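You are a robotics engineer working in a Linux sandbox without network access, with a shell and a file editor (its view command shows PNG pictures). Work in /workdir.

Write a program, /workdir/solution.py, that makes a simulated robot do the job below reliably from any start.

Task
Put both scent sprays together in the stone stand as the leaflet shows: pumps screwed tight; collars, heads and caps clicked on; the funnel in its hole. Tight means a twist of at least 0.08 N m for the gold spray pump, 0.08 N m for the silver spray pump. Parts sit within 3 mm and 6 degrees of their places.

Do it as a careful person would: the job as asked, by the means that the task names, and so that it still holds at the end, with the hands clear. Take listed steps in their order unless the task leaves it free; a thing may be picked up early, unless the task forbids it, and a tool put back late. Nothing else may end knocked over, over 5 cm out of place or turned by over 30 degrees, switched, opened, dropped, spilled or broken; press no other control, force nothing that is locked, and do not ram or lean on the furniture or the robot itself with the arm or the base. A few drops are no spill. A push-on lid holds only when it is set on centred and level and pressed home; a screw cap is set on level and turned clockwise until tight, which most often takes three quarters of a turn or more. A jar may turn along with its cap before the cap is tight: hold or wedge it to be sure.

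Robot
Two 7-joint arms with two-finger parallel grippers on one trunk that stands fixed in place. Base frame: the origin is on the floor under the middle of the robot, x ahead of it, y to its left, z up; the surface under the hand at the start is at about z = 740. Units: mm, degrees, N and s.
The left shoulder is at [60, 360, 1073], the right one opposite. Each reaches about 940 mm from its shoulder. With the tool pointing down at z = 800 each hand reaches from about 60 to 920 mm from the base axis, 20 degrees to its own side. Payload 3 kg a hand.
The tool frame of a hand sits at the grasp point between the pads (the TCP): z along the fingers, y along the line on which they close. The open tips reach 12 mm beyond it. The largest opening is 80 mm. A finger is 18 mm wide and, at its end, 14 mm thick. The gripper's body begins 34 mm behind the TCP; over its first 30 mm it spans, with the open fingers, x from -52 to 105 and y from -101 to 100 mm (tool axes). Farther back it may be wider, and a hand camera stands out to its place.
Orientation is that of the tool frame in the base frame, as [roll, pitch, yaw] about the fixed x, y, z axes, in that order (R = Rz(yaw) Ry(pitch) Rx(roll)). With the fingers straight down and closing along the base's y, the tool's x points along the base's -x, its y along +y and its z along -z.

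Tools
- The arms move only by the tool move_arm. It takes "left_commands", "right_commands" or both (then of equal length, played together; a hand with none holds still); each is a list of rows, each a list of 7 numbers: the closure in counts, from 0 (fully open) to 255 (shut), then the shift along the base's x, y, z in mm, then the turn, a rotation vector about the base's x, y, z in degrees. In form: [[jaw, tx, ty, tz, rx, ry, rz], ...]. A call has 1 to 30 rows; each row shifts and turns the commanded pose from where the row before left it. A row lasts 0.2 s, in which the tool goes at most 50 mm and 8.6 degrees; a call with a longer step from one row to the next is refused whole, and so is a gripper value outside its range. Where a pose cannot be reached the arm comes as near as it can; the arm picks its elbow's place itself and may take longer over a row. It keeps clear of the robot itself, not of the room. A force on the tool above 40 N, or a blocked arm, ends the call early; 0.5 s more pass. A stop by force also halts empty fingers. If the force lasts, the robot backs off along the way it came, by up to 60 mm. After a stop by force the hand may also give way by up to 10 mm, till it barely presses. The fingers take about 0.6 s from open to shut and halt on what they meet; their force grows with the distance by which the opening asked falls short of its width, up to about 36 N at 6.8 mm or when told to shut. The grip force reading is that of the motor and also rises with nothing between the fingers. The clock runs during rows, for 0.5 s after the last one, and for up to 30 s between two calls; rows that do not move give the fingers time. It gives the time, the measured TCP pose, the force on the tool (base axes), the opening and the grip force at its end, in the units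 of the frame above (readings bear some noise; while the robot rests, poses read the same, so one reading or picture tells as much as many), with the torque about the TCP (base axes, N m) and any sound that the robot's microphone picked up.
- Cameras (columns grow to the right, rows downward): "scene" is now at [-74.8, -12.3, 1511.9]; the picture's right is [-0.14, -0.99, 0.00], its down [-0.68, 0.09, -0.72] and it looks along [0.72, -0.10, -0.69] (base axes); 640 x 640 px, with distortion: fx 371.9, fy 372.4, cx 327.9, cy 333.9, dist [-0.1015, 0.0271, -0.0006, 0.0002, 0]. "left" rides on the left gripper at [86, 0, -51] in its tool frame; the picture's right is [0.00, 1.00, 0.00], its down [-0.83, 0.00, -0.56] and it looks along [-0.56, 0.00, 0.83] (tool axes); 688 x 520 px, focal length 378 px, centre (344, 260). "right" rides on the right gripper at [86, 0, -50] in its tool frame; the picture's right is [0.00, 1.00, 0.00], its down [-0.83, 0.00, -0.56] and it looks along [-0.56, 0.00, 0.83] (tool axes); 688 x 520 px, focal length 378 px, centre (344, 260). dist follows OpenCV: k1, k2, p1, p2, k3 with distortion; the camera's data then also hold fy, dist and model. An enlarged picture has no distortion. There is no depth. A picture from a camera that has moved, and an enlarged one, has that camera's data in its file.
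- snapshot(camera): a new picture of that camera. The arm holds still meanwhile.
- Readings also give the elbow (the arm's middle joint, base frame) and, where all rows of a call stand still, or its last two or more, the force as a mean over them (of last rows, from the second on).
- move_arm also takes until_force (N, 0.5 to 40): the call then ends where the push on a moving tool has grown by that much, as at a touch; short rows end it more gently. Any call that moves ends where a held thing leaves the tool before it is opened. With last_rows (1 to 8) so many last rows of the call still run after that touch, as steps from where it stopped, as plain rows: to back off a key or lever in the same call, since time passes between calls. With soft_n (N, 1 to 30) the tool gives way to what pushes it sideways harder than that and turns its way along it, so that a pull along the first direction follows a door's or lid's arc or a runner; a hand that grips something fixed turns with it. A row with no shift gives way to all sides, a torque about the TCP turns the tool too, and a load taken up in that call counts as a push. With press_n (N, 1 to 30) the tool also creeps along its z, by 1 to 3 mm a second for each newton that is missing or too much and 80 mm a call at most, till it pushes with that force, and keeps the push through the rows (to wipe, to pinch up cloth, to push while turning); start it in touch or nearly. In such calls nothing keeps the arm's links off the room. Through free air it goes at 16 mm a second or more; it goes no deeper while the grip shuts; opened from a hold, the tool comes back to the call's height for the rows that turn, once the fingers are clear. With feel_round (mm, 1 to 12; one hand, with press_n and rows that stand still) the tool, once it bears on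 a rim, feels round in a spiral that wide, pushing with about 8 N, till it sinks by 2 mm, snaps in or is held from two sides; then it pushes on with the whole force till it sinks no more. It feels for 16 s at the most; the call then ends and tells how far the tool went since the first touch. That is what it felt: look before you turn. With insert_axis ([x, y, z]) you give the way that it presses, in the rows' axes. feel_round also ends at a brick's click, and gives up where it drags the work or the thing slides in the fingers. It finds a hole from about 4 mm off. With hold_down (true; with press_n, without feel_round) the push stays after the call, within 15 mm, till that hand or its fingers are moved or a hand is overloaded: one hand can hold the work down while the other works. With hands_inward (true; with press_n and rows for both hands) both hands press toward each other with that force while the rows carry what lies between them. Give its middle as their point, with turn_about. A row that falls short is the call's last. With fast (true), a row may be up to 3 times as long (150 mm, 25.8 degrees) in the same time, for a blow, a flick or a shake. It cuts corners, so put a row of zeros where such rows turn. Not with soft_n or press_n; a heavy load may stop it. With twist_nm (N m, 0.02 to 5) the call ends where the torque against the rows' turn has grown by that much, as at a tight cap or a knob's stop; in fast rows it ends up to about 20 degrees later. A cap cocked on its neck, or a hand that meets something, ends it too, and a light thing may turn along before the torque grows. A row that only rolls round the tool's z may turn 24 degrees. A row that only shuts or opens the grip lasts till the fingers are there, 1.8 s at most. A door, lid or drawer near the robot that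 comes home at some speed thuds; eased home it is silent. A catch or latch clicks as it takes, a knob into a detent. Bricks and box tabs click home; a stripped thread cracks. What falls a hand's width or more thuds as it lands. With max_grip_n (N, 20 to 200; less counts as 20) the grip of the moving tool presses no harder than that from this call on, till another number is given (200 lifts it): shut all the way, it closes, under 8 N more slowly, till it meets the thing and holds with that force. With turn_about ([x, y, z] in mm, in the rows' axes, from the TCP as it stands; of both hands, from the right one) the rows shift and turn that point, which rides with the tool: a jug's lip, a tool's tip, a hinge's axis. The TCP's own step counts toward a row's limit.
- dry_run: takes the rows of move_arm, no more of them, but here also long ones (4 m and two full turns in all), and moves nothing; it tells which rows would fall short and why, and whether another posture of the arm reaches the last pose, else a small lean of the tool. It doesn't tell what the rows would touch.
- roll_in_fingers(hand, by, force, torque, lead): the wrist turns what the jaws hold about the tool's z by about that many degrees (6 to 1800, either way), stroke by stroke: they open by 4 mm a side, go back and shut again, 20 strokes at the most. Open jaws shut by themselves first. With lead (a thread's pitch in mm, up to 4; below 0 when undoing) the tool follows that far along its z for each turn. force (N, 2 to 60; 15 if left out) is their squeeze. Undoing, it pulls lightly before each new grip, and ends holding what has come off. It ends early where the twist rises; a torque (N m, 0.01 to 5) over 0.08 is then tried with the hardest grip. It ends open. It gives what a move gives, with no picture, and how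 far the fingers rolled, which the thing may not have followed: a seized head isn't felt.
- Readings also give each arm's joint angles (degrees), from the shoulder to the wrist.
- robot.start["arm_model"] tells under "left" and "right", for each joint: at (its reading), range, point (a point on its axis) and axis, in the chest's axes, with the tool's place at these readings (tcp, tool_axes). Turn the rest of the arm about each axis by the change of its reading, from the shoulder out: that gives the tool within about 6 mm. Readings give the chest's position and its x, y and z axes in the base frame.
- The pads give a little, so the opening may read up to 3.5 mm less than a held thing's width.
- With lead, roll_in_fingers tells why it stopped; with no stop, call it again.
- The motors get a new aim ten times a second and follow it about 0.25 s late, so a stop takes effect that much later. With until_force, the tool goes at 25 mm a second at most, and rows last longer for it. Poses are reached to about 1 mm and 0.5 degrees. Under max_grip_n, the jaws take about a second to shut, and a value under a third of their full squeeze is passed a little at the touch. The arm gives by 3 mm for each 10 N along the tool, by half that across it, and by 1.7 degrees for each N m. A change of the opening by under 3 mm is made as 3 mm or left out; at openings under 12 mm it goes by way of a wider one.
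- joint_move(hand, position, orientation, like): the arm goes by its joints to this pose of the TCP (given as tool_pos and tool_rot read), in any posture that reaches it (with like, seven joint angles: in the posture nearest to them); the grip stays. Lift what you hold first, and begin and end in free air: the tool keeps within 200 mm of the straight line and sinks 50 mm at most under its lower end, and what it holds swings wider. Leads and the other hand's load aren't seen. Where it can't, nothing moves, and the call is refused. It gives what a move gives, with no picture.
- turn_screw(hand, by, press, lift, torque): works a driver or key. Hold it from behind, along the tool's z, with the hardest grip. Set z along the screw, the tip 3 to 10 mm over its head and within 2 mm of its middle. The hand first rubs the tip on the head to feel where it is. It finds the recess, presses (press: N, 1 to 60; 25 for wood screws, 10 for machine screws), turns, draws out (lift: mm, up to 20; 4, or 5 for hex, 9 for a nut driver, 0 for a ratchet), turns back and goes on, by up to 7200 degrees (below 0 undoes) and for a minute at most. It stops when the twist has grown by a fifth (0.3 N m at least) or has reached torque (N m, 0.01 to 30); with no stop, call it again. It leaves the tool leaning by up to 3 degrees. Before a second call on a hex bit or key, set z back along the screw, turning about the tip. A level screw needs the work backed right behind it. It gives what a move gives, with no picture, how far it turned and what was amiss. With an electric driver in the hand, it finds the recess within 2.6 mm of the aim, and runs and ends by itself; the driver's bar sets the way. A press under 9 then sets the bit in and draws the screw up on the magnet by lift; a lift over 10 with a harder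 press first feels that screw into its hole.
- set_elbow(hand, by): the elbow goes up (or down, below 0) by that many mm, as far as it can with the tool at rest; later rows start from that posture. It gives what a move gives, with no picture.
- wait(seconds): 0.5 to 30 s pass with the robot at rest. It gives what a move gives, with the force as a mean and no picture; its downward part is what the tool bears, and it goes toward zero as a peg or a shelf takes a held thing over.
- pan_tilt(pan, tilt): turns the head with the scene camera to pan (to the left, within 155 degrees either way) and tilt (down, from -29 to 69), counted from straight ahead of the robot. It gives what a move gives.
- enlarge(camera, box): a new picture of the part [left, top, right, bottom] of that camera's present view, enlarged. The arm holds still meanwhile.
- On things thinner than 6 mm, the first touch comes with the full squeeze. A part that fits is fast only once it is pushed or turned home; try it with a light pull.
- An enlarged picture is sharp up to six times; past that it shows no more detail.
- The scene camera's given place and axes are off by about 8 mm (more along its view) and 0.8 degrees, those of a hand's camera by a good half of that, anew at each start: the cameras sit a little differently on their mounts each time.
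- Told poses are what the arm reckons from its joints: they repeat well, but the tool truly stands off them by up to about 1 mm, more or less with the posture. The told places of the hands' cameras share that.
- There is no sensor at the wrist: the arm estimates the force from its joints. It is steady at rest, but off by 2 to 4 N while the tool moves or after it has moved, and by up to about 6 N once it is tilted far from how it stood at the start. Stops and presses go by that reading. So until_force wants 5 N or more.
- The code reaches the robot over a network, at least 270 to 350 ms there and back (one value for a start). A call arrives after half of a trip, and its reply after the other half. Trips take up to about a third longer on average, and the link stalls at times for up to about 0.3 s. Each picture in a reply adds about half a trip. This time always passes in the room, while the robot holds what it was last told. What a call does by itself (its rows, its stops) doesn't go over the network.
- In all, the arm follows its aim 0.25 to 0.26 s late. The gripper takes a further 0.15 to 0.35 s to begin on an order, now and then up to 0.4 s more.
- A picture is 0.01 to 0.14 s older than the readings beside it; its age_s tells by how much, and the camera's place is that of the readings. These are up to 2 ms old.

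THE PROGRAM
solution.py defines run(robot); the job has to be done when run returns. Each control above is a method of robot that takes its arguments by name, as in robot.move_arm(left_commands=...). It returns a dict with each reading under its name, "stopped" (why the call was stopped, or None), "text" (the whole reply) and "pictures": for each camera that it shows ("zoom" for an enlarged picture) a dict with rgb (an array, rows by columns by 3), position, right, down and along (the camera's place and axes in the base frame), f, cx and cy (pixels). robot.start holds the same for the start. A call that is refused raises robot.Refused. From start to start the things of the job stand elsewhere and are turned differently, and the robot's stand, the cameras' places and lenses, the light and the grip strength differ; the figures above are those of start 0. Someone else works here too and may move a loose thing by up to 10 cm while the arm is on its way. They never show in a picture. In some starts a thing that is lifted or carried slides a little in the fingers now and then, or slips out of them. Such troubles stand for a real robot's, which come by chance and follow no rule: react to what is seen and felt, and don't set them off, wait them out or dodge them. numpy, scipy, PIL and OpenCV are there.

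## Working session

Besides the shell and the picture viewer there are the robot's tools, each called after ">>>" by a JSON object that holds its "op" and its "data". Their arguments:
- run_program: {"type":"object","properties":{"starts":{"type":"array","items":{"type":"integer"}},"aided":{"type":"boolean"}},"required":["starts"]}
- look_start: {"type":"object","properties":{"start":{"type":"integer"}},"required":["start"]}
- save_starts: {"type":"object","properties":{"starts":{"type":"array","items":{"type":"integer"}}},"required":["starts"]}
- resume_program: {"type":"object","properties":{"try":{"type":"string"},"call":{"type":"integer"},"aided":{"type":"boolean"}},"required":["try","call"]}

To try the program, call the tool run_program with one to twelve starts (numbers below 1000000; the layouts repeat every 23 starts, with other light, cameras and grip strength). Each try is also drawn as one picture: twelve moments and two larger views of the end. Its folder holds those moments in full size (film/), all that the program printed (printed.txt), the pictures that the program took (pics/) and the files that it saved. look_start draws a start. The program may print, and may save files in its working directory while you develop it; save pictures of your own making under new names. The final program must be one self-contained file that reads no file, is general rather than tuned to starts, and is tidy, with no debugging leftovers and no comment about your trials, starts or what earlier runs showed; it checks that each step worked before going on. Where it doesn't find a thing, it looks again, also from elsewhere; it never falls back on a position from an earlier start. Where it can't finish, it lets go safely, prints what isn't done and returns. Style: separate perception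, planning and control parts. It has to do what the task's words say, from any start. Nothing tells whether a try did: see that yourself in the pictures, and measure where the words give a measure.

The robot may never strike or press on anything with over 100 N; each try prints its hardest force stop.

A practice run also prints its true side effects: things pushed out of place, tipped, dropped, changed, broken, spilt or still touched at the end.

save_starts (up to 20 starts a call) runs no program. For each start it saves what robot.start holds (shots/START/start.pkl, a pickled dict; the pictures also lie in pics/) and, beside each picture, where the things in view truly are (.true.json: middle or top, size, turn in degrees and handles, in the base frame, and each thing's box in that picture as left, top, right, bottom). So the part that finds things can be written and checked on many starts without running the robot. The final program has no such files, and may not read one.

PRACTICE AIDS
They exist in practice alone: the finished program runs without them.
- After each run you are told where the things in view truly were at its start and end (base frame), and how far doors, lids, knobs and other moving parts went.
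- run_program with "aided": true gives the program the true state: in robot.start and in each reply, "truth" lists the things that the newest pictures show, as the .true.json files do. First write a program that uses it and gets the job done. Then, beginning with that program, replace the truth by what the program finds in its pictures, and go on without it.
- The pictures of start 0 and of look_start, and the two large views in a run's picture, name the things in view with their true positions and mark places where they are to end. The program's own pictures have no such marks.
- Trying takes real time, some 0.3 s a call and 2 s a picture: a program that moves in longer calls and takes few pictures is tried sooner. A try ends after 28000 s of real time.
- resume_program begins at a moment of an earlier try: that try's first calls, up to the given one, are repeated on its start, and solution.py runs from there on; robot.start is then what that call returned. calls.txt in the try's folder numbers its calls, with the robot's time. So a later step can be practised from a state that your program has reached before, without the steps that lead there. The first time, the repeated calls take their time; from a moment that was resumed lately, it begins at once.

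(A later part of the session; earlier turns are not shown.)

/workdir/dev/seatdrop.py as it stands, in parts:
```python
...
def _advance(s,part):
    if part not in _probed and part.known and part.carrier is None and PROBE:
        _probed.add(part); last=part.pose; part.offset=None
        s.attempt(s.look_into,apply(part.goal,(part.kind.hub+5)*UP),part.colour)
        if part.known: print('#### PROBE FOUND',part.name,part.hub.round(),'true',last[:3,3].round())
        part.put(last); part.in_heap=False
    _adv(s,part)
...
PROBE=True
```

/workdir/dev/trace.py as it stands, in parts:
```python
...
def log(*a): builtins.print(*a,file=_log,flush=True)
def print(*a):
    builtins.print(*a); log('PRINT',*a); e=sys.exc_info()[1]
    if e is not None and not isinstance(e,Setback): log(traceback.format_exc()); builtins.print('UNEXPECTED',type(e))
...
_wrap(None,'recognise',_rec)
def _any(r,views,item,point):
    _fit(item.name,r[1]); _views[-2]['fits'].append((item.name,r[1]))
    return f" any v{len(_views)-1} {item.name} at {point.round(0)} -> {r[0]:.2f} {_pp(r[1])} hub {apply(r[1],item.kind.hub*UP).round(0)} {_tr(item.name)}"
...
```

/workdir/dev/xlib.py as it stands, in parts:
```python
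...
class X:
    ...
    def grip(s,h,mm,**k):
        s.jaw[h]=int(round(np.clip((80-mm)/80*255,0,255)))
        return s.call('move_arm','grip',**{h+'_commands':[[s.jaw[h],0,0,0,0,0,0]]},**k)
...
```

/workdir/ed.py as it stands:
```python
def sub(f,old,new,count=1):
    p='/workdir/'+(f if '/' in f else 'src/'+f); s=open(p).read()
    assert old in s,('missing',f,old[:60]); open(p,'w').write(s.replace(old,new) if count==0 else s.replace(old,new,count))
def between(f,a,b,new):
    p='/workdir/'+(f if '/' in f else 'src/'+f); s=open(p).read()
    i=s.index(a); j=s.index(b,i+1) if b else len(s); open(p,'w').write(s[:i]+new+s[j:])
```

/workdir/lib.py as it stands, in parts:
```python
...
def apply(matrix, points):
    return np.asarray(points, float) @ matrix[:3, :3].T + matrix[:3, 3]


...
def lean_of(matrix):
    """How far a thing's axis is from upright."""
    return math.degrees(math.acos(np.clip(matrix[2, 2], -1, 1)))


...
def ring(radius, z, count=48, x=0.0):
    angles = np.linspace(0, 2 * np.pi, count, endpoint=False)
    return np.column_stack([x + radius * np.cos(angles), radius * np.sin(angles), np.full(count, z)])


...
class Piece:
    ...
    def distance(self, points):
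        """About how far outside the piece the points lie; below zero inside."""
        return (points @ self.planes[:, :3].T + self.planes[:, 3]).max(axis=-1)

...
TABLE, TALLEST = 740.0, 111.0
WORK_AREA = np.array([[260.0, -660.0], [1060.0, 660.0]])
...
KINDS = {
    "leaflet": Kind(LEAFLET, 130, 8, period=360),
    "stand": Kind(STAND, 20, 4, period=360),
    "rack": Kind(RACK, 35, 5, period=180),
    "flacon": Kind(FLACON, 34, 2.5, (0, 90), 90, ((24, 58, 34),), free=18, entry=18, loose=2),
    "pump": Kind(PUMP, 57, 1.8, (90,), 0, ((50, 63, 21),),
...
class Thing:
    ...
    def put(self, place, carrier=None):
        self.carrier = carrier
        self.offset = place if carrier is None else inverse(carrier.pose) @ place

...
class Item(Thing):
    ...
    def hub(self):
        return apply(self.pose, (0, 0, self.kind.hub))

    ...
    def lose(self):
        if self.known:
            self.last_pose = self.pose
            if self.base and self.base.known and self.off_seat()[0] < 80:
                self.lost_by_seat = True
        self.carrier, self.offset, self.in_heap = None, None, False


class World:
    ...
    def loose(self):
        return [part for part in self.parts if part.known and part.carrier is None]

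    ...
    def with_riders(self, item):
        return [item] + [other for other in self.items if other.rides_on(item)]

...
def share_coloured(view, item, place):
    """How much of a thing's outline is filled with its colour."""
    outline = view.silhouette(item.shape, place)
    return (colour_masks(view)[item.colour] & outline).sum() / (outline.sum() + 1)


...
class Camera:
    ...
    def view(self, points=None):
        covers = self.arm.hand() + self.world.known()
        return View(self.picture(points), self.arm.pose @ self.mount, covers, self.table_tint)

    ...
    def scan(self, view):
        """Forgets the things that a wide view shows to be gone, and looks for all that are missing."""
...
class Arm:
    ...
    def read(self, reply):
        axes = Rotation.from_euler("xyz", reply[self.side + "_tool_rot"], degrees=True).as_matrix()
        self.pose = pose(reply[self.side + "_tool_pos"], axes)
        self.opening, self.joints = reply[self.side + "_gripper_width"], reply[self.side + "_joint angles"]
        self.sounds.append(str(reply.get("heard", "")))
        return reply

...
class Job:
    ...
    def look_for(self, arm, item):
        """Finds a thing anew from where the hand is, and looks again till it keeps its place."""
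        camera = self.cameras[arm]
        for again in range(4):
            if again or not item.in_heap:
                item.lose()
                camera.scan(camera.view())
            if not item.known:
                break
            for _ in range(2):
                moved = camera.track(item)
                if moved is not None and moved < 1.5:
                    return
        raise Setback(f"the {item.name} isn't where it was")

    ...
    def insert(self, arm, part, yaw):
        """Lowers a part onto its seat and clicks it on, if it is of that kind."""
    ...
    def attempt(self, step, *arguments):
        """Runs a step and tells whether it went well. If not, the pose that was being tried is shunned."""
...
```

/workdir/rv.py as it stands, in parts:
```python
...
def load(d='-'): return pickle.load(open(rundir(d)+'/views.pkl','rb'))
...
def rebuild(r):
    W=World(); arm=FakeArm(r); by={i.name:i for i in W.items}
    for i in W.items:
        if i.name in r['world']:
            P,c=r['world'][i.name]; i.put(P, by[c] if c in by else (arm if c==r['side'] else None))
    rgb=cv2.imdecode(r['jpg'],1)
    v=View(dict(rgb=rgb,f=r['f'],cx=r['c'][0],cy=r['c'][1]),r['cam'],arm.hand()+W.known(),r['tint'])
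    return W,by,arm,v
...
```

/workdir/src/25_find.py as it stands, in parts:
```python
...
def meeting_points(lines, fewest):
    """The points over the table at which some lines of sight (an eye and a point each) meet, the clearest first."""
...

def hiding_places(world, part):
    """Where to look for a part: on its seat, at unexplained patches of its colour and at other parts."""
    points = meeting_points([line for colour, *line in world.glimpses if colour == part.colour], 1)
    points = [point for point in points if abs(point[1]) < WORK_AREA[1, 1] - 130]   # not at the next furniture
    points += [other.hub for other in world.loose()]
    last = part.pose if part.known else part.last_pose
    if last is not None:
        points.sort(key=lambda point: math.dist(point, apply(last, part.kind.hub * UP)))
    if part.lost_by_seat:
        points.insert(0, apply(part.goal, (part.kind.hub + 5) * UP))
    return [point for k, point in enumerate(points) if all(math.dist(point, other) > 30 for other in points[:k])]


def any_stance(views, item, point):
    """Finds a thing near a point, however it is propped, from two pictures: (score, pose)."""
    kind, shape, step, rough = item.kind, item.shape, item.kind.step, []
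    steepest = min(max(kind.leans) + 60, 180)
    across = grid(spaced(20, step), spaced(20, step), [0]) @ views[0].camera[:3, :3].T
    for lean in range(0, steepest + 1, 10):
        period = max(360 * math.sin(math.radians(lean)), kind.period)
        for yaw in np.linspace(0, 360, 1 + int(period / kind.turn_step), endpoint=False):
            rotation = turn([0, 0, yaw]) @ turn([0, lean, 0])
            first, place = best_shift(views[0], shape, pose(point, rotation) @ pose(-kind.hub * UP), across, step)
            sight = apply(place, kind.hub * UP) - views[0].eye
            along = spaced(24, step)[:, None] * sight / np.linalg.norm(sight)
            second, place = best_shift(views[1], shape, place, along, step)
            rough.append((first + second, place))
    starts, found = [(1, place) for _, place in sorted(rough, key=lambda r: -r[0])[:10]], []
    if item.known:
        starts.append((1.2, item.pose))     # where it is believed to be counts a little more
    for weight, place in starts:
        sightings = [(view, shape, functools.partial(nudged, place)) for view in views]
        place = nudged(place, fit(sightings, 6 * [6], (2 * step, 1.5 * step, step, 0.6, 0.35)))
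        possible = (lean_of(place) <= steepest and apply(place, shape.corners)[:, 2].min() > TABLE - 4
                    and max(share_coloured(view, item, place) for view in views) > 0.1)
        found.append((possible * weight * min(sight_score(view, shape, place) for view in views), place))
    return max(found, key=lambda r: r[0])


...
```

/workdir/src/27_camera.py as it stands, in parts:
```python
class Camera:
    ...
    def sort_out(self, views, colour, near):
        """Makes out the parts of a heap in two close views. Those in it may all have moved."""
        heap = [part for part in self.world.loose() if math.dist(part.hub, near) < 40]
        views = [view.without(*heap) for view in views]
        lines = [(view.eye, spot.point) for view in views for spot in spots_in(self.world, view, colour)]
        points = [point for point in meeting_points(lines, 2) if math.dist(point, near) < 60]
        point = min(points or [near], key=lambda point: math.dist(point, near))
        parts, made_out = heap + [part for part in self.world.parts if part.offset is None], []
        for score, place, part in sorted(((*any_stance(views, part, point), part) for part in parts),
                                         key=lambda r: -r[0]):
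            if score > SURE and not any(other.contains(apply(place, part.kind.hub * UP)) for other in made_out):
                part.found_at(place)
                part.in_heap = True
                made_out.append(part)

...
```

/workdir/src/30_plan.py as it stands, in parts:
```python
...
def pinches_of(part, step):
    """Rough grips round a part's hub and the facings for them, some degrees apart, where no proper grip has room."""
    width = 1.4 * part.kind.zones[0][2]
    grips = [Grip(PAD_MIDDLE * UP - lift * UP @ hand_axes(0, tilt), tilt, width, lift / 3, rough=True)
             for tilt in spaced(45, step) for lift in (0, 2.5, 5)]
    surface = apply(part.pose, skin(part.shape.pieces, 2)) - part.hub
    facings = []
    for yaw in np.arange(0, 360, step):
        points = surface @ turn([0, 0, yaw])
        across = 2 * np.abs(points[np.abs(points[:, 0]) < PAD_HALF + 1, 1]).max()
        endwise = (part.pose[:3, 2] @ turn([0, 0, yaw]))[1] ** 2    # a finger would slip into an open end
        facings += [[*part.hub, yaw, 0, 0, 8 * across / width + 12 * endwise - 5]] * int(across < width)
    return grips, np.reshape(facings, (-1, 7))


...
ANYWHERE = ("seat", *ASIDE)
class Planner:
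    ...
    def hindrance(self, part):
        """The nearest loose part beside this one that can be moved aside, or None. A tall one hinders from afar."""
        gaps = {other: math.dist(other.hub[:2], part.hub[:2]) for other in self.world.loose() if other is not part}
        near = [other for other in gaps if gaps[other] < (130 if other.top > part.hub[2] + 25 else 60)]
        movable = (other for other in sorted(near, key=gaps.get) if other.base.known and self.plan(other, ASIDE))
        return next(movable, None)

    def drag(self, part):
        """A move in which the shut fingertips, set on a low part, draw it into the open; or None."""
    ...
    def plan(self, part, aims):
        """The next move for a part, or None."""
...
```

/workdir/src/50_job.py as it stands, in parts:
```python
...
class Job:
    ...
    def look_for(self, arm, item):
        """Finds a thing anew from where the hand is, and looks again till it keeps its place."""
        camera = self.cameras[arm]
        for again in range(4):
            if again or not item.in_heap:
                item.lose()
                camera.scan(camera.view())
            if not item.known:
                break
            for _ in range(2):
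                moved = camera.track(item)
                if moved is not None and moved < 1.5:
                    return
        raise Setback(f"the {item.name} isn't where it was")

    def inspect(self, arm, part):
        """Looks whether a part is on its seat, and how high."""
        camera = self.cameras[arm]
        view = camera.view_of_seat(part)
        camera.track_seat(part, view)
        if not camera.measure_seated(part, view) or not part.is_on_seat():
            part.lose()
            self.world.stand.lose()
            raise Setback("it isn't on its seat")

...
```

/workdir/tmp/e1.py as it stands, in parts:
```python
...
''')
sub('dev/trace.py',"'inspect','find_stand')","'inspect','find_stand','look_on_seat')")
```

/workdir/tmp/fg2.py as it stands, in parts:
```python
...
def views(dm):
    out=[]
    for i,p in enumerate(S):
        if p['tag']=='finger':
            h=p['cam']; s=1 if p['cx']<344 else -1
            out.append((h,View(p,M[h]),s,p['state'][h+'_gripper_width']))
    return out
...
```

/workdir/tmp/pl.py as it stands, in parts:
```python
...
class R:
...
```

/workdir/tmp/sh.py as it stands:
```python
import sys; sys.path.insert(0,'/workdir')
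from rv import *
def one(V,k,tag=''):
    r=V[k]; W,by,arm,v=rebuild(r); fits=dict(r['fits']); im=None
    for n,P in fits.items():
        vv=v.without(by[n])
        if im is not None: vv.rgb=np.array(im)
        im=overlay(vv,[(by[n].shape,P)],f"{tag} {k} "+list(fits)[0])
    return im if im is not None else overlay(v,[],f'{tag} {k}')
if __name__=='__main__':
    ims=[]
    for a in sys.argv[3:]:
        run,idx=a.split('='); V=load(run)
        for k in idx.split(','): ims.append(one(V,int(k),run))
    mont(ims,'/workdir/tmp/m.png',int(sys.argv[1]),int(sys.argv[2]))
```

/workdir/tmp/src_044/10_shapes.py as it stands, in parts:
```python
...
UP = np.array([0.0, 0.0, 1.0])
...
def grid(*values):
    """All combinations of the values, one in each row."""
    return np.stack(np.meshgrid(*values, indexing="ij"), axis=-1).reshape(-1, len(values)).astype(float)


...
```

View /workdir/tmp/m.png

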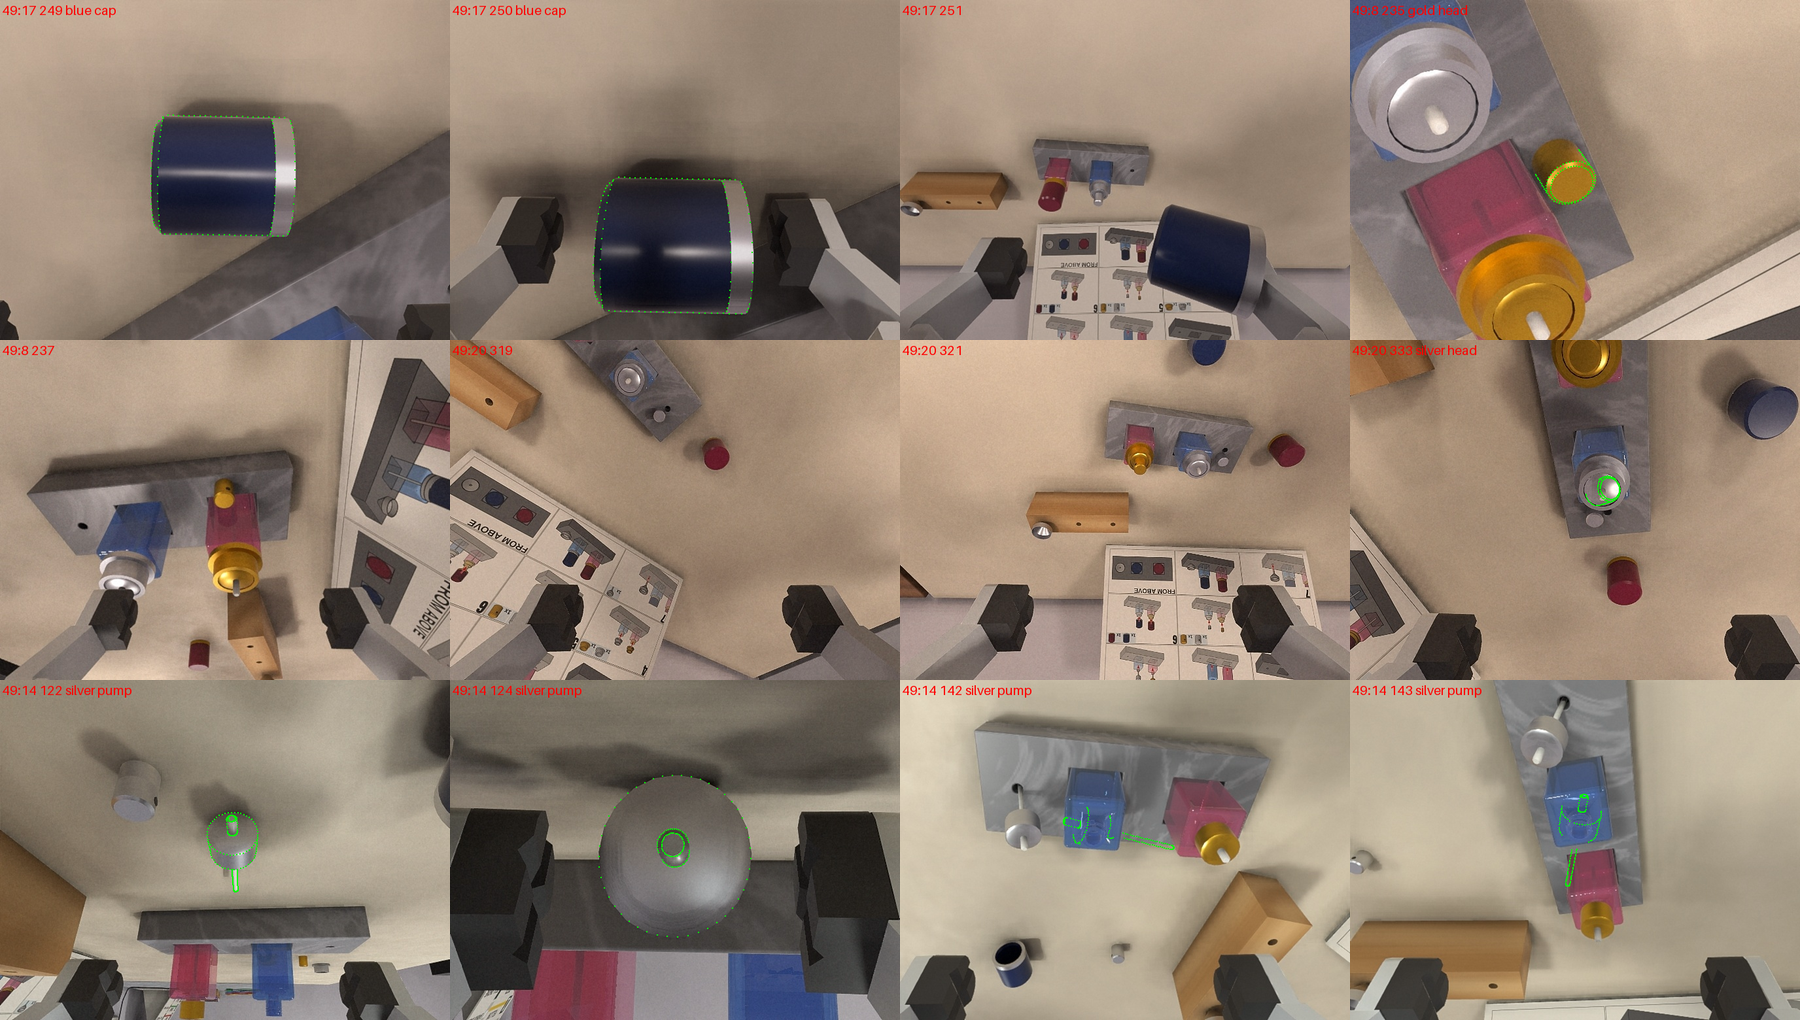

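```bash
cd /workdir && python3 - <<'EOF'
import glob,re,collections
runs=[d for d in sorted(glob.glob('runs/*')) if int(d[5:8])>=20]
n=0;sl=collections.Counter();per=collections.Counter()
for d in runs:
    try: t=open(d+'/printed.txt').read()
    except: continue
    n+=1; k=re.findall(r'(.*): it slipped',t); sl.update(k); per[len(k)]+=1
print(n,per,sl)
for d in runs:
    try: L=open(d+'/log.txt').read().split('\n')
    except: continue
    for i,l in enumerate(L):
        if 'left the tool' in l and 'STOP' in l:
            ph=next(x for x in L[i::-1] if x.startswith('=='))
            tk=next(j for j in range(i,0,-1) if L[j].startswith(' taken'))
            t0=int(re.search(r'\[(\d+)\]',L[tk-1])[1]); t1=int(re.search(r'\[(\d+)\]',l)[1])
            print(d[5:],ph[3:34],f'{t1-t0}s',re.search(r'j\d+ (\[[^]]*\])',l)[1][:24],re.search(r'-> (\[[^]]*\])',l)[1])
EOF
```

```text
164 Counter({0: 122, 1: 35, 2: 7}) Counter({'gold pump': 10, 'pink flacon': 7, 'red cap': 7, 'blue cap': 7, 'gold collar': 6, 'silver collar': 4, 'blue flacon': 3, 'silver pump': 3, 'funnel': 2})
027_start14 deliver left pink flacon 4s [0.7, -258.9, 0.4, -0.0, [684.4, 171.2, 833.7]
027_start15 deliver left red cap 3s [0.0, 0.0, 118.7, 0.0, 0 [600.1, 164.6, 878.9]
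028_start16 deliver right blue cap 3s [0.0, 0.0, 117.8, 0.0, 0 [551.0, -72.2, 841.0]
028_start8 deliver left pink flacon 3s [0.0, 0.0, 40.7, 0.0, 0. [595.4, 232.2, 833.0]
029_start25 deliver left silver collar 2s [0.0, 0.0, 110.1, 0.0, 0 [636.3, 470.3, 808.1]
029_start28 deliver left silver collar 2s [0.0, 0.0, 111.3, 0.0, 0 [658.5, 287.3, 819.9]
029_start33 deliver left gold pump 2s [0.0, 0.0, 143.3, 0.0, 0 [476.2, -40.3, 820.4]
030_start23 deliver right blue cap 3s [0.0, 0.0, 125.8, 0.0, 0 [706.3, -141.0, 844.0]
030_start31 deliver right blue cap 3s [0.0, 0.0, 117.7, 0.0, 0 [778.6, -70.0, 891.0]
030_start46 deliver right blue cap 5s [-258.7, 284.4, 0.5, -0. [574.8, 3.6, 898.2]
030_start47 deliver left blue flacon 5s [-80.3, -182.4, 0.3, -0. [690.6, 142.0, 889.4]
034_start4 set_down left gold pump  4s [-1.5, 177.4, 0.4, -0.2, [381.1, 257.3, 795.7]
036_start7 set_down left silver pump  10s [0.0, 0.0, -85.6, 0.0, 0 [443.0, -98.0, 799.0]
036_start8 approach gold collar  2s [0.0, 0.0, 40.0, 0.0, 0. [438.8, 231.9, 798.0]
038_start43 deliver left pink flacon 3s [0.0, 0.0, 41.4, 0.0, 0. [776.9, 183.5, 833.1]
038_start45 deliver left red cap 3s [0.0, 0.0, 119.3, 0.0, 0 [798.4, -61.6, 833.5]
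038_start45 deliver left red cap 4s [0.0, 0.0, 134.0, 0.0, 0 [413.0, 30.7, 892.4]
038_start51 deliver left gold collar 3s [0.0, 0.0, 109.4, 0.0, 0 [740.4, 337.9, 818.5]
038_start52 deliver left gold collar 2s [0.0, 0.0, 110.0, 0.0, 0 [640.8, 111.0, 811.8]
038_start54 deliver left gold collar 5s [324.0, -170.4, -0.1, 0. [552.8, 172.1, 868.4]
039_start51 deliver left silver pump 4s [0.0, 0.0, 156.7, 0.0, 0 [385.6, 117.6, 902.7]
039_start71 deliver right funnel 5s [-240.0, 248.2, 0.6, 0.0 [603.8, -90.8, 850.8]
045_start97 deliver left gold pump 4s [0.0, 0.0, 142.5, 0.0, 0 [637.8, 182.6, 897.5]
046_start106 deliver left pink flacon 3s [0.0, -260.9, -0.9, -0.1 [683.3, 323.7, 833.5]
047_start106 line_up left gold collar -75.0  12s [-0.8, -0.1, -11.9, -0.0 [682.9, 72.1, 862.9]
047_start110 deliver left pink flacon 2s [0.0, 0.0, 41.3, 0.0, 0. [809.5, 129.4, 832.6]
047_start111 deliver left blue flacon 2s [0.0, 0.0, 96.7, 0.0, 0. [769.4, 98.5, 858.7]
048_start106 deliver left pink flacon 4s [0.2, -260.3, -0.0, -0.1 [683.8, 152.8, 834.1]
048_start20 deliver left pink flacon 2s [0.0, 0.0, 42.0, 0.0, 0. [776.2, 183.6, 834.6]
049_start106 deliver left gold pump 3s [0.0, 0.0, 143.2, 0.0, 0 [793.2, 244.9, 840.6]
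049_start14 set_down right blue cap  5s [-186.4, -119.8, 0.1, -0 [543.4, -144.3, 806.4]
049_start20 deliver left gold collar 3s [0.0, 0.0, 109.6, 0.0, 0 [683.6, 193.4, 867.8]
049_start20 set_down left gold collar  6s [0.0, 0.0, -88.6, 0.0, 0 [459.8, 40.0, 849.9]
049_start8 set_down left silver collar  7s [0.0, 0.0, -88.3, 0.0, 0 [370.1, -129.9, 865.8]
```

```bash
cd /workdir && cat > tmp/anys.py <<'EOF'
import sys,re,glob,pickle; sys.path.insert(0,'/workdir')
from rv import *
out=[]
for d in sorted(glob.glob('/workdir/runs/*')):
    if not glob.glob(d+'/views.pkl'): continue
    L=[m for m in (re.match(r' any v(\d+) ([a-z ]+) at .*-> ([\d.]+) .*T\[(.*), (.*)\] \[(.*), (.*)\] tilt(\d+)',l) for l in open(d+'/log.txt')) if m and float(m[3])>0.36]
    if not L: continue
    V=pickle.load(open(d+'/views.pkl','rb'))
    for m in L:
        k=int(m[1]); r=V[k]; n=m[2]; P=[p for a,p in r['fits'] if a==n][0]
        W,by,arm,v=rebuild(r); it=by[n]; c=apply(P,it.shape.corners)
        err=max(math.dist(((c.min(0)+c.max(0))/2)[:2],(float(m[4]),float(m[5]))),abs((c[:,2].min()+c[:,2].max())/2-(float(m[6])+float(m[7]))/2))
        pts=apply(P,ring(it.kind.zones[0][2]/2,it.kind.hub)); lo,hi,w=it.kind.zones[0]; pts=apply(P,np.vstack([ring(w/2,lo),ring(w/2,hi)]))
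        depth=max([-p.distance(apply(inverse(o.pose),pts)).min() for o in W.with_riders(W.stand)[1:] if o.known and o is not it for p in o.shape.pieces]+[-99])
        out.append((d[14:],k,n,float(m[3]),round(err),round(lean_of(P)),int(m[8]),round(depth,1)))
good=[r for r in out if r[4]<7]; bad=[r for r in out if r[4]>=7]
print(len(good),sorted(r[3] for r in good)[:14], sorted(r[7] for r in good)[-4:])
for r in sorted(bad,key=lambda r:r[7]):
    if r[7]<4.5: print(r)
print(len(bad),[(r[3],r[7]) for r in bad if r[7]>=4.5])
EOF
OMP_NUM_THREADS=1 python3 tmp/anys.py
```

```text
219 [0.38, 0.4, 0.41, 0.42, 0.42, 0.43, 0.44, 0.45, 0.45, 0.45, 0.46, 0.47, 0.47, 0.48] [np.float64(-2.2), np.float64(-2.0), np.float64(-2.0), np.float64(-1.7)]
('035_start4', 123, 'blue flacon', 0.77, 13, 180, 0, -99)
('035_start5', 74, 'gold head', 0.5, 16, 87, 0, -99)
('035_start6', 82, 'pink flacon', 0.7, 11, 180, 0, -99)
('035_start6', 84, 'blue flacon', 0.79, 13, 180, 0, -99)
('048_start14', 245, 'gold collar', 0.46, 220, 27, 0, -99)
('048_start20', 194, 'gold collar', 0.45, 196, 24, 0, -99)
('048_start20', 225, 'silver collar', 0.41, 141, 21, 0, -99)
('048_start20', 227, 'silver collar', 0.46, 249, 19, 0, -99)
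('048_start3', 172, 'silver collar', 0.47, 391, 163, 0, -99)
('048_start3', 231, 'silver head', 0.37, 389, 145, 1, -99)
('049_start14', 316, 'silver pump', 0.37, 266, 54, 18, -99)
('049_start14', 580, 'silver pump', 0.37, 270, 50, 18, -99)
('049_start3', 41, 'pink flacon', 0.67, 7, 107, 73, -99)
('049_start106', 129, 'gold collar', 0.38, 211, 14, 0, np.float64(0.1))
('049_start8', 147, 'gold collar', 0.37, 367, 21, 0, np.float64(1.5))
('049_start20', 266, 'gold head', 0.47, 374, 139, 0, np.float64(2.9))
33 [(0.49, np.float64(5.7)), (0.43, np.float64(5.1)), (0.43, np.float64(8.6)), (0.48, np.float64(5.9)), (0.42, np.float64(6.9)), (0.44, np.float64(6.9)), (0.46, np.float64(6.8)), (0.47, np.float64(6.8)), (0.48, np.float64(7.0)), (0.46, np.float64(6.8)), (0.49, np.float64(7.0)), (0.48, np.float64(6.7)), (0.45, np.float64(7.0)), (0.55, np.float64(5.6)), (0.47, np.float64(4.9)), (0.52, np.float64(5.4)), (0.54, np.float64(5.5))]
```

```bash
cd /workdir && OMP_NUM_THREADS=1 python3 tmp/sh.py 4 400 48:14=245 48:20=194,225,227 48:3=172,231 35:4=123 49:3=41; grep -h "any v245 \|any v194 " runs/048_start14/log.txt runs/048_start20/log.txt | cut -c1-150;  grep -h -A3 "any v123 " runs/035_start4/log.txt | cut -c1-150
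```

```text
 any v245 funnel at [ 782. -120.  813.] -> 0.77 [784.7, -123.3, 780.6] lean 1.8 hd 0.2 hub [ 785. -124.  812.] T[785.0, -125.0] [782.0, 818.0] tilt0 (
 any v245 gold collar at [ 782. -120.  813.] -> 0.46 [786.4, -123.6, 805.7] lean 27.2 hd -150.1 hub [ 784. -125.  812.] T[684.0, 71.0] [811.0, 826.0] 
 any v194 funnel at [ 735. -326.  814.] -> 0.92 [734.8, -323.7, 781.0] lean 1.9 hd -1.0 hub [ 736. -324.  812.] T[735.0, -325.0] [782.0, 818.0] tilt0 
 any v194 gold collar at [ 735. -326.  814.] -> 0.45 [737.4, -322.9, 806.4] lean 24.0 hd -153.9 hub [ 735. -324.  813.] T[604.0, -178.0] [811.0, 826.0
 any v123 gold collar at [662. 254. 792.] -> 0.31 [645.9, 251.8, 774.0] lean 88.2 hd -167.5 hub [639. 250. 774.] T[652.0, 254.0] [740.0, 755.0] tilt0 
 any v123 blue flacon at [662. 254. 792.] -> 0.77 [662.6, 255.5, 815.8] lean 179.8 hd -146.8 hub [663. 256. 782.] T[663.0, 255.0] [755.0, 829.0] tilt0
 any v123 gold collar at [662. 254. 792.] -> 0.00 [657.4, 263.3, 817.4] lean 177.9 hd -179.9 hub [657. 263. 810.] T[652.0, 254.0] [740.0, 755.0] tilt0
== approach blue flacon 
plan blue flacon: left stopover slant 142.5 o[ 17.2    0.   -19.41] c0.8 start [663.5 254.  789.9 -56.8 -37.7] end [ 563.7    6.4  766.9 -120.    37.5
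  [753] move l 12x j0 [-6.7, -4.5, -19.4, 12.4, 32.6, -72.1]  -> [663.0, 253.8, 860.1] F[0.6, -0.2, 0.2] w79.8 q[11, 44, 8, 85, -28, 84, -28]  
```

View /workdir/tmp/m.png

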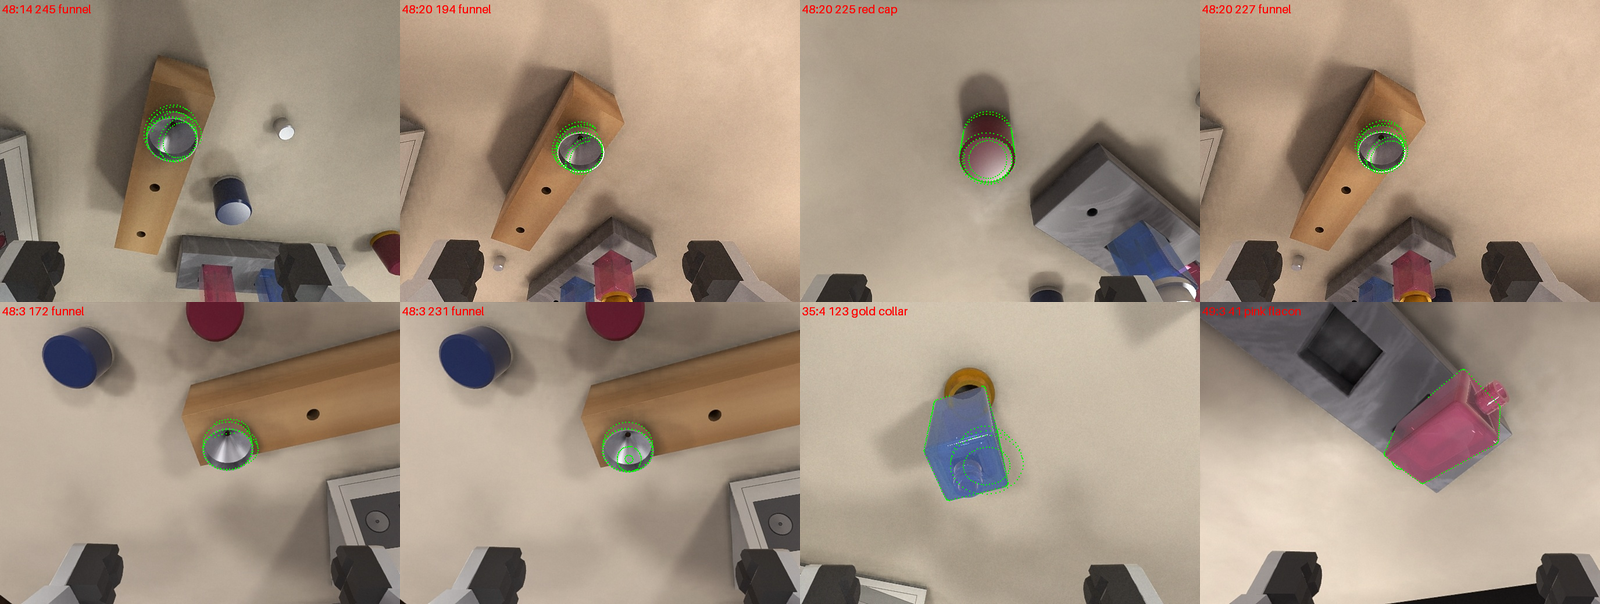

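```bash
cd /workdir && grep -n "^RACK\|^STAND\|^POCKET\|^HOLE\|^def ring\|^def spaced" -A1 src/10_shapes.py | cut -c1-160; python3 - <<'EOF'
from ed import sub, between
between('src/25_find.py','def hiding_places','def any_stance','''def hiding_places(world, part):
    """Where to look for a part: at unexplained patches of its colour and at other things, near where it last was."""
    points = meeting_points([line for colour, *line in world.glimpses if colour == part.colour], 1)
    points = [point for point in points if abs(point[1]) < WORK_AREA[1, 1] - 130]   # not at the next furniture
    points += [other.hub for other in world.loose()]
    for bearer in (world.stand, world.rack):
        if bearer.known and bearer.colour == part.colour:
            points += list(apply(bearer.pose, grid((-60, -20, 20, 60), [0], [bearer.top - TABLE + 18])))
    last = part.pose if part.known else part.last_pose
    if last is not None:
        points.sort(key=lambda point: math.dist(point, apply(last, part.kind.hub * UP)))
    return [point for k, point in enumerate(points) if all(math.dist(point, other) > 30 for other in points[:k])]


def is_clear(world, item, place):
    """Whether a pose keeps a part out of the table, and its bulk out of the sprays as far as they are built."""
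    low, high, width = item.kind.zones[0]
    bulk = apply(place, np.vstack([ring(width / 2, low), ring(width / 2, high)]))
    built = [other for other in world.with_riders(world.stand)[1:] if other.known and other is not item]
    return apply(place, item.shape.corners)[:, 2].min() > TABLE - 4 and all(
        piece.distance(apply(inverse(other.pose), bulk)).min() > -1.4 for other in built for piece in other.shape.pieces)


''')
sub('src/25_find.py','''    steepest = min(max(kind.leans) + 60, 180)
''','''    steepest = 100 if kind is KINDS["flacon"] else 180  # with its faint neck hidden, it would fit upside down, too
''')
sub('src/25_find.py','''lean_of(place) <= steepest and apply(place, shape.corners)[:, 2].min() > TABLE - 4
''','''lean_of(place) <= steepest and is_clear(world, item, place)
''')
sub('src/25_find.py','def any_stance(views, item, point):','def any_stance(world, views, item, point):')
sub('src/27_camera.py','any_stance(views, part, point)','any_stance(self.world, views, part, point)')
sub('dev/trace.py','def _any(r,views,item,point):','def _any(r,world,views,item,point):')
sub('src/50_job.py','''        part.lose()
        for point in places:
''','''        part.lose()
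        for point in places + [apply(part.goal, (part.kind.hub + 5) * UP)] * part.lost_by_seat:
''')
sub('src/50_job.py','''            if not item.known:
                break
            for _ in range(2):
''','''            if not item.known and again:
                break
            if not item.known:      # its colour doesn't show in front of a known thing
                item.put(item.last_pose)
            for _ in range(2):
''')
sub('src/30_plan.py','''        facings += [[*part.hub, yaw, 0, 0, 8 * across / width + 12 * endwise - 5]] * int(across < width)
''','''        if across < width and not (part.kind is KINDS["cap"] and endwise > 0.4):
            facings.append([*part.hub, yaw, 0, 0, 8 * across / width + 12 * endwise - 5])
''')
EOF
python3 build.py; cat > tmp/t49.py <<'EOF'
import sys; sys.path.insert(0,'/workdir/tmp'); sys.path.insert(0,'/workdir')
from rv import *
from pl import R
np.set_printoptions(precision=1,suppress=True,linewidth=200)
for run,k,n,pt in (('35:4',123,'blue flacon',(662,254,792)),('35:6',82,'pink flacon',None),('35:6',84,'blue flacon',None),('49:3',41,'pink flacon',(484,60,784)),('49:14',143,'silver pump',60),('49:20',334,'silver head',60)):
    V=load(run); W,by,arm,v=rebuild(V[k]); v0=rebuild(V[k-1])[3]
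    if pt is None: pt=apply(dict(V[k]['fits'])[n],by[n].kind.hub*UP)
    if pt is 60: pt=apply(W.stand.pose,(60,0,44))
    s,P=any_stance(W,[v0,v],by[n],np.array(pt,float)); print(run,n,round(s,2),apply(P,by[n].kind.hub*UP),round(lean_of(P)),V[k]['truth'][n]['centre'])
V=load('49:17'); r=V[249]; j=Job(R(0)); by={i.name:i for i in j.world.items}
for i in j.world.items:
    P,c=r['world'][i.name]; i.put(P,by.get(c))
p=by['blue cap']
for aims in (ANYWHERE,['out']):
    m=j.planner.plan(p,aims); print(aims,m and (m.aim,m.start,m.grip.rough))
print(j.planner.hindrance(p), j.planner.drag(p) is not None)
EOF
OMP_NUM_THREADS=1 python3 -W ignore tmp/t49.py
```

```text
52:def ring(radius, z, count=48, x=0.0):
53-    angles = np.linspace(0, 2 * np.pi, count, endpoint=False)
--
101:def spaced(reach, step):
102-    """Values a step apart, as far as 'reach' to either side of zero."""
--
193:POCKET_PLACES, POCKET_SIDES, POCKET_FLOOR = (-52.0, 18.0), np.array([-17.8, 17.8]), 8.0
194:HOLE_PLACE, STAND_HEIGHT, RACK_HEIGHT, SPOUT = 70.0, 26.0, 57.5, 15.0
195-
196:STAND = Shape([block((-95, 95), (-36, 36), (0, STAND_HEIGHT))],
197-              [line for x in POCKET_PLACES
--
200:RACK = Shape([block((-80, 80), (-20, 20), (0, RACK_HEIGHT))], spacing=3)
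201-LEAFLET = Shape([prism([(-96, 5), (53, 265), (96, 0), (-92, 0)], (-210, 210))],
35:4 blue flacon 0.68 [662.5 255.5 787.9] 0 [663.0, 255.0, 792.0]
35:6 pink flacon 0.53 [802.2 213.2 775.2] 0 [803.0, 213.0, 777.0]
35:6 blue flacon 0.45 [855.5 346.4 774.7] 0 [856.0, 346.0, 777.0]
49:3 pink flacon 0.59 [482.2  61.7 781.1] 74 [484.0, 59.0, 783.0]
49:14 silver pump 0.49 [574.7  44.2 801.4] 19 [570.0, 47.0, 783.0]
49:20 silver head 0.61 [631.2 -59.6 774.7] 16 [630.0, -61.0, 774.0]
('seat', 'stopover', 'away') ('away', array([652.6, 175.1, 759.1, 210. , -45. ,   0. ]), True)
['out'] ('out', array([ 656.1,  177.7,  762.9, -135.6,   -0.3,   12. ]), False)
None True
```

```bash
cd /workdir && python3 - <<'EOF'
from ed import sub
sub('src/50_job.py','''                camera.scan(camera.view())
            if not item.known and again:
                break
            if not item.known:      # its colour doesn't show in front of a known thing
                item.put(item.last_pose)
''','''                view = camera.view()
                camera.scan(view)
                if not (item.known or again) and share_coloured(view, item, item.last_pose) > 0.35:
                    item.put(item.last_pose)    # in front of a known thing, it makes no patch of its own
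            if not item.known:
                break
''')
sub('src/25_find.py','grid((-60, -20, 20, 60), [0]','grid((-60, -20, 20, 65), [0]')
sub('src/25_find.py','''    return apply(place, item.shape.corners)[:, 2].min() > TABLE - 4 and all(
        piece.distance(apply(inverse(other.pose), bulk)).min() > -1.4 for other in built for piece in other.shape.pieces)
''','''    gaps = [piece.distance(apply(inverse(other.pose), bulk)).min() for other in built for piece in other.shape.pieces]
    return apply(place, item.shape.corners)[:, 2].min() > TABLE - 4 and min(gaps, default=0) > -1.4
''')
sub('dev/seatdrop.py','''        s.attempt(s.look_into,apply(part.goal,(part.kind.hub+5)*UP),part.colour)
        if part.known: print('#### PROBE FOUND',part.name,part.hub.round(),'true',last[:3,3].round())
''','''        b={'grey':s.world.stand,'gold':s.world.rack}.get(part.colour)
        for pt in [apply(part.goal,(part.kind.hub+5)*UP)]+([apply(b.pose,((-60,-20,20,65)[(len(_probed)+int(last[0,3]))%4],0,b.top-TABLE+18))] if b else []):
            part.offset=part.carrier=None; s.attempt(s.look_into,pt,part.colour)
            if part.known: print('#### PROBE FOUND',part.name,part.hub.round(),'true',last[:3,3].round())
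''')
EOF
python3 build.py trace.py seatdrop.py && python3 -c "import solution" && rm -f log.txt; awk 'length>120' lib.py
```

```text
(no output)
```

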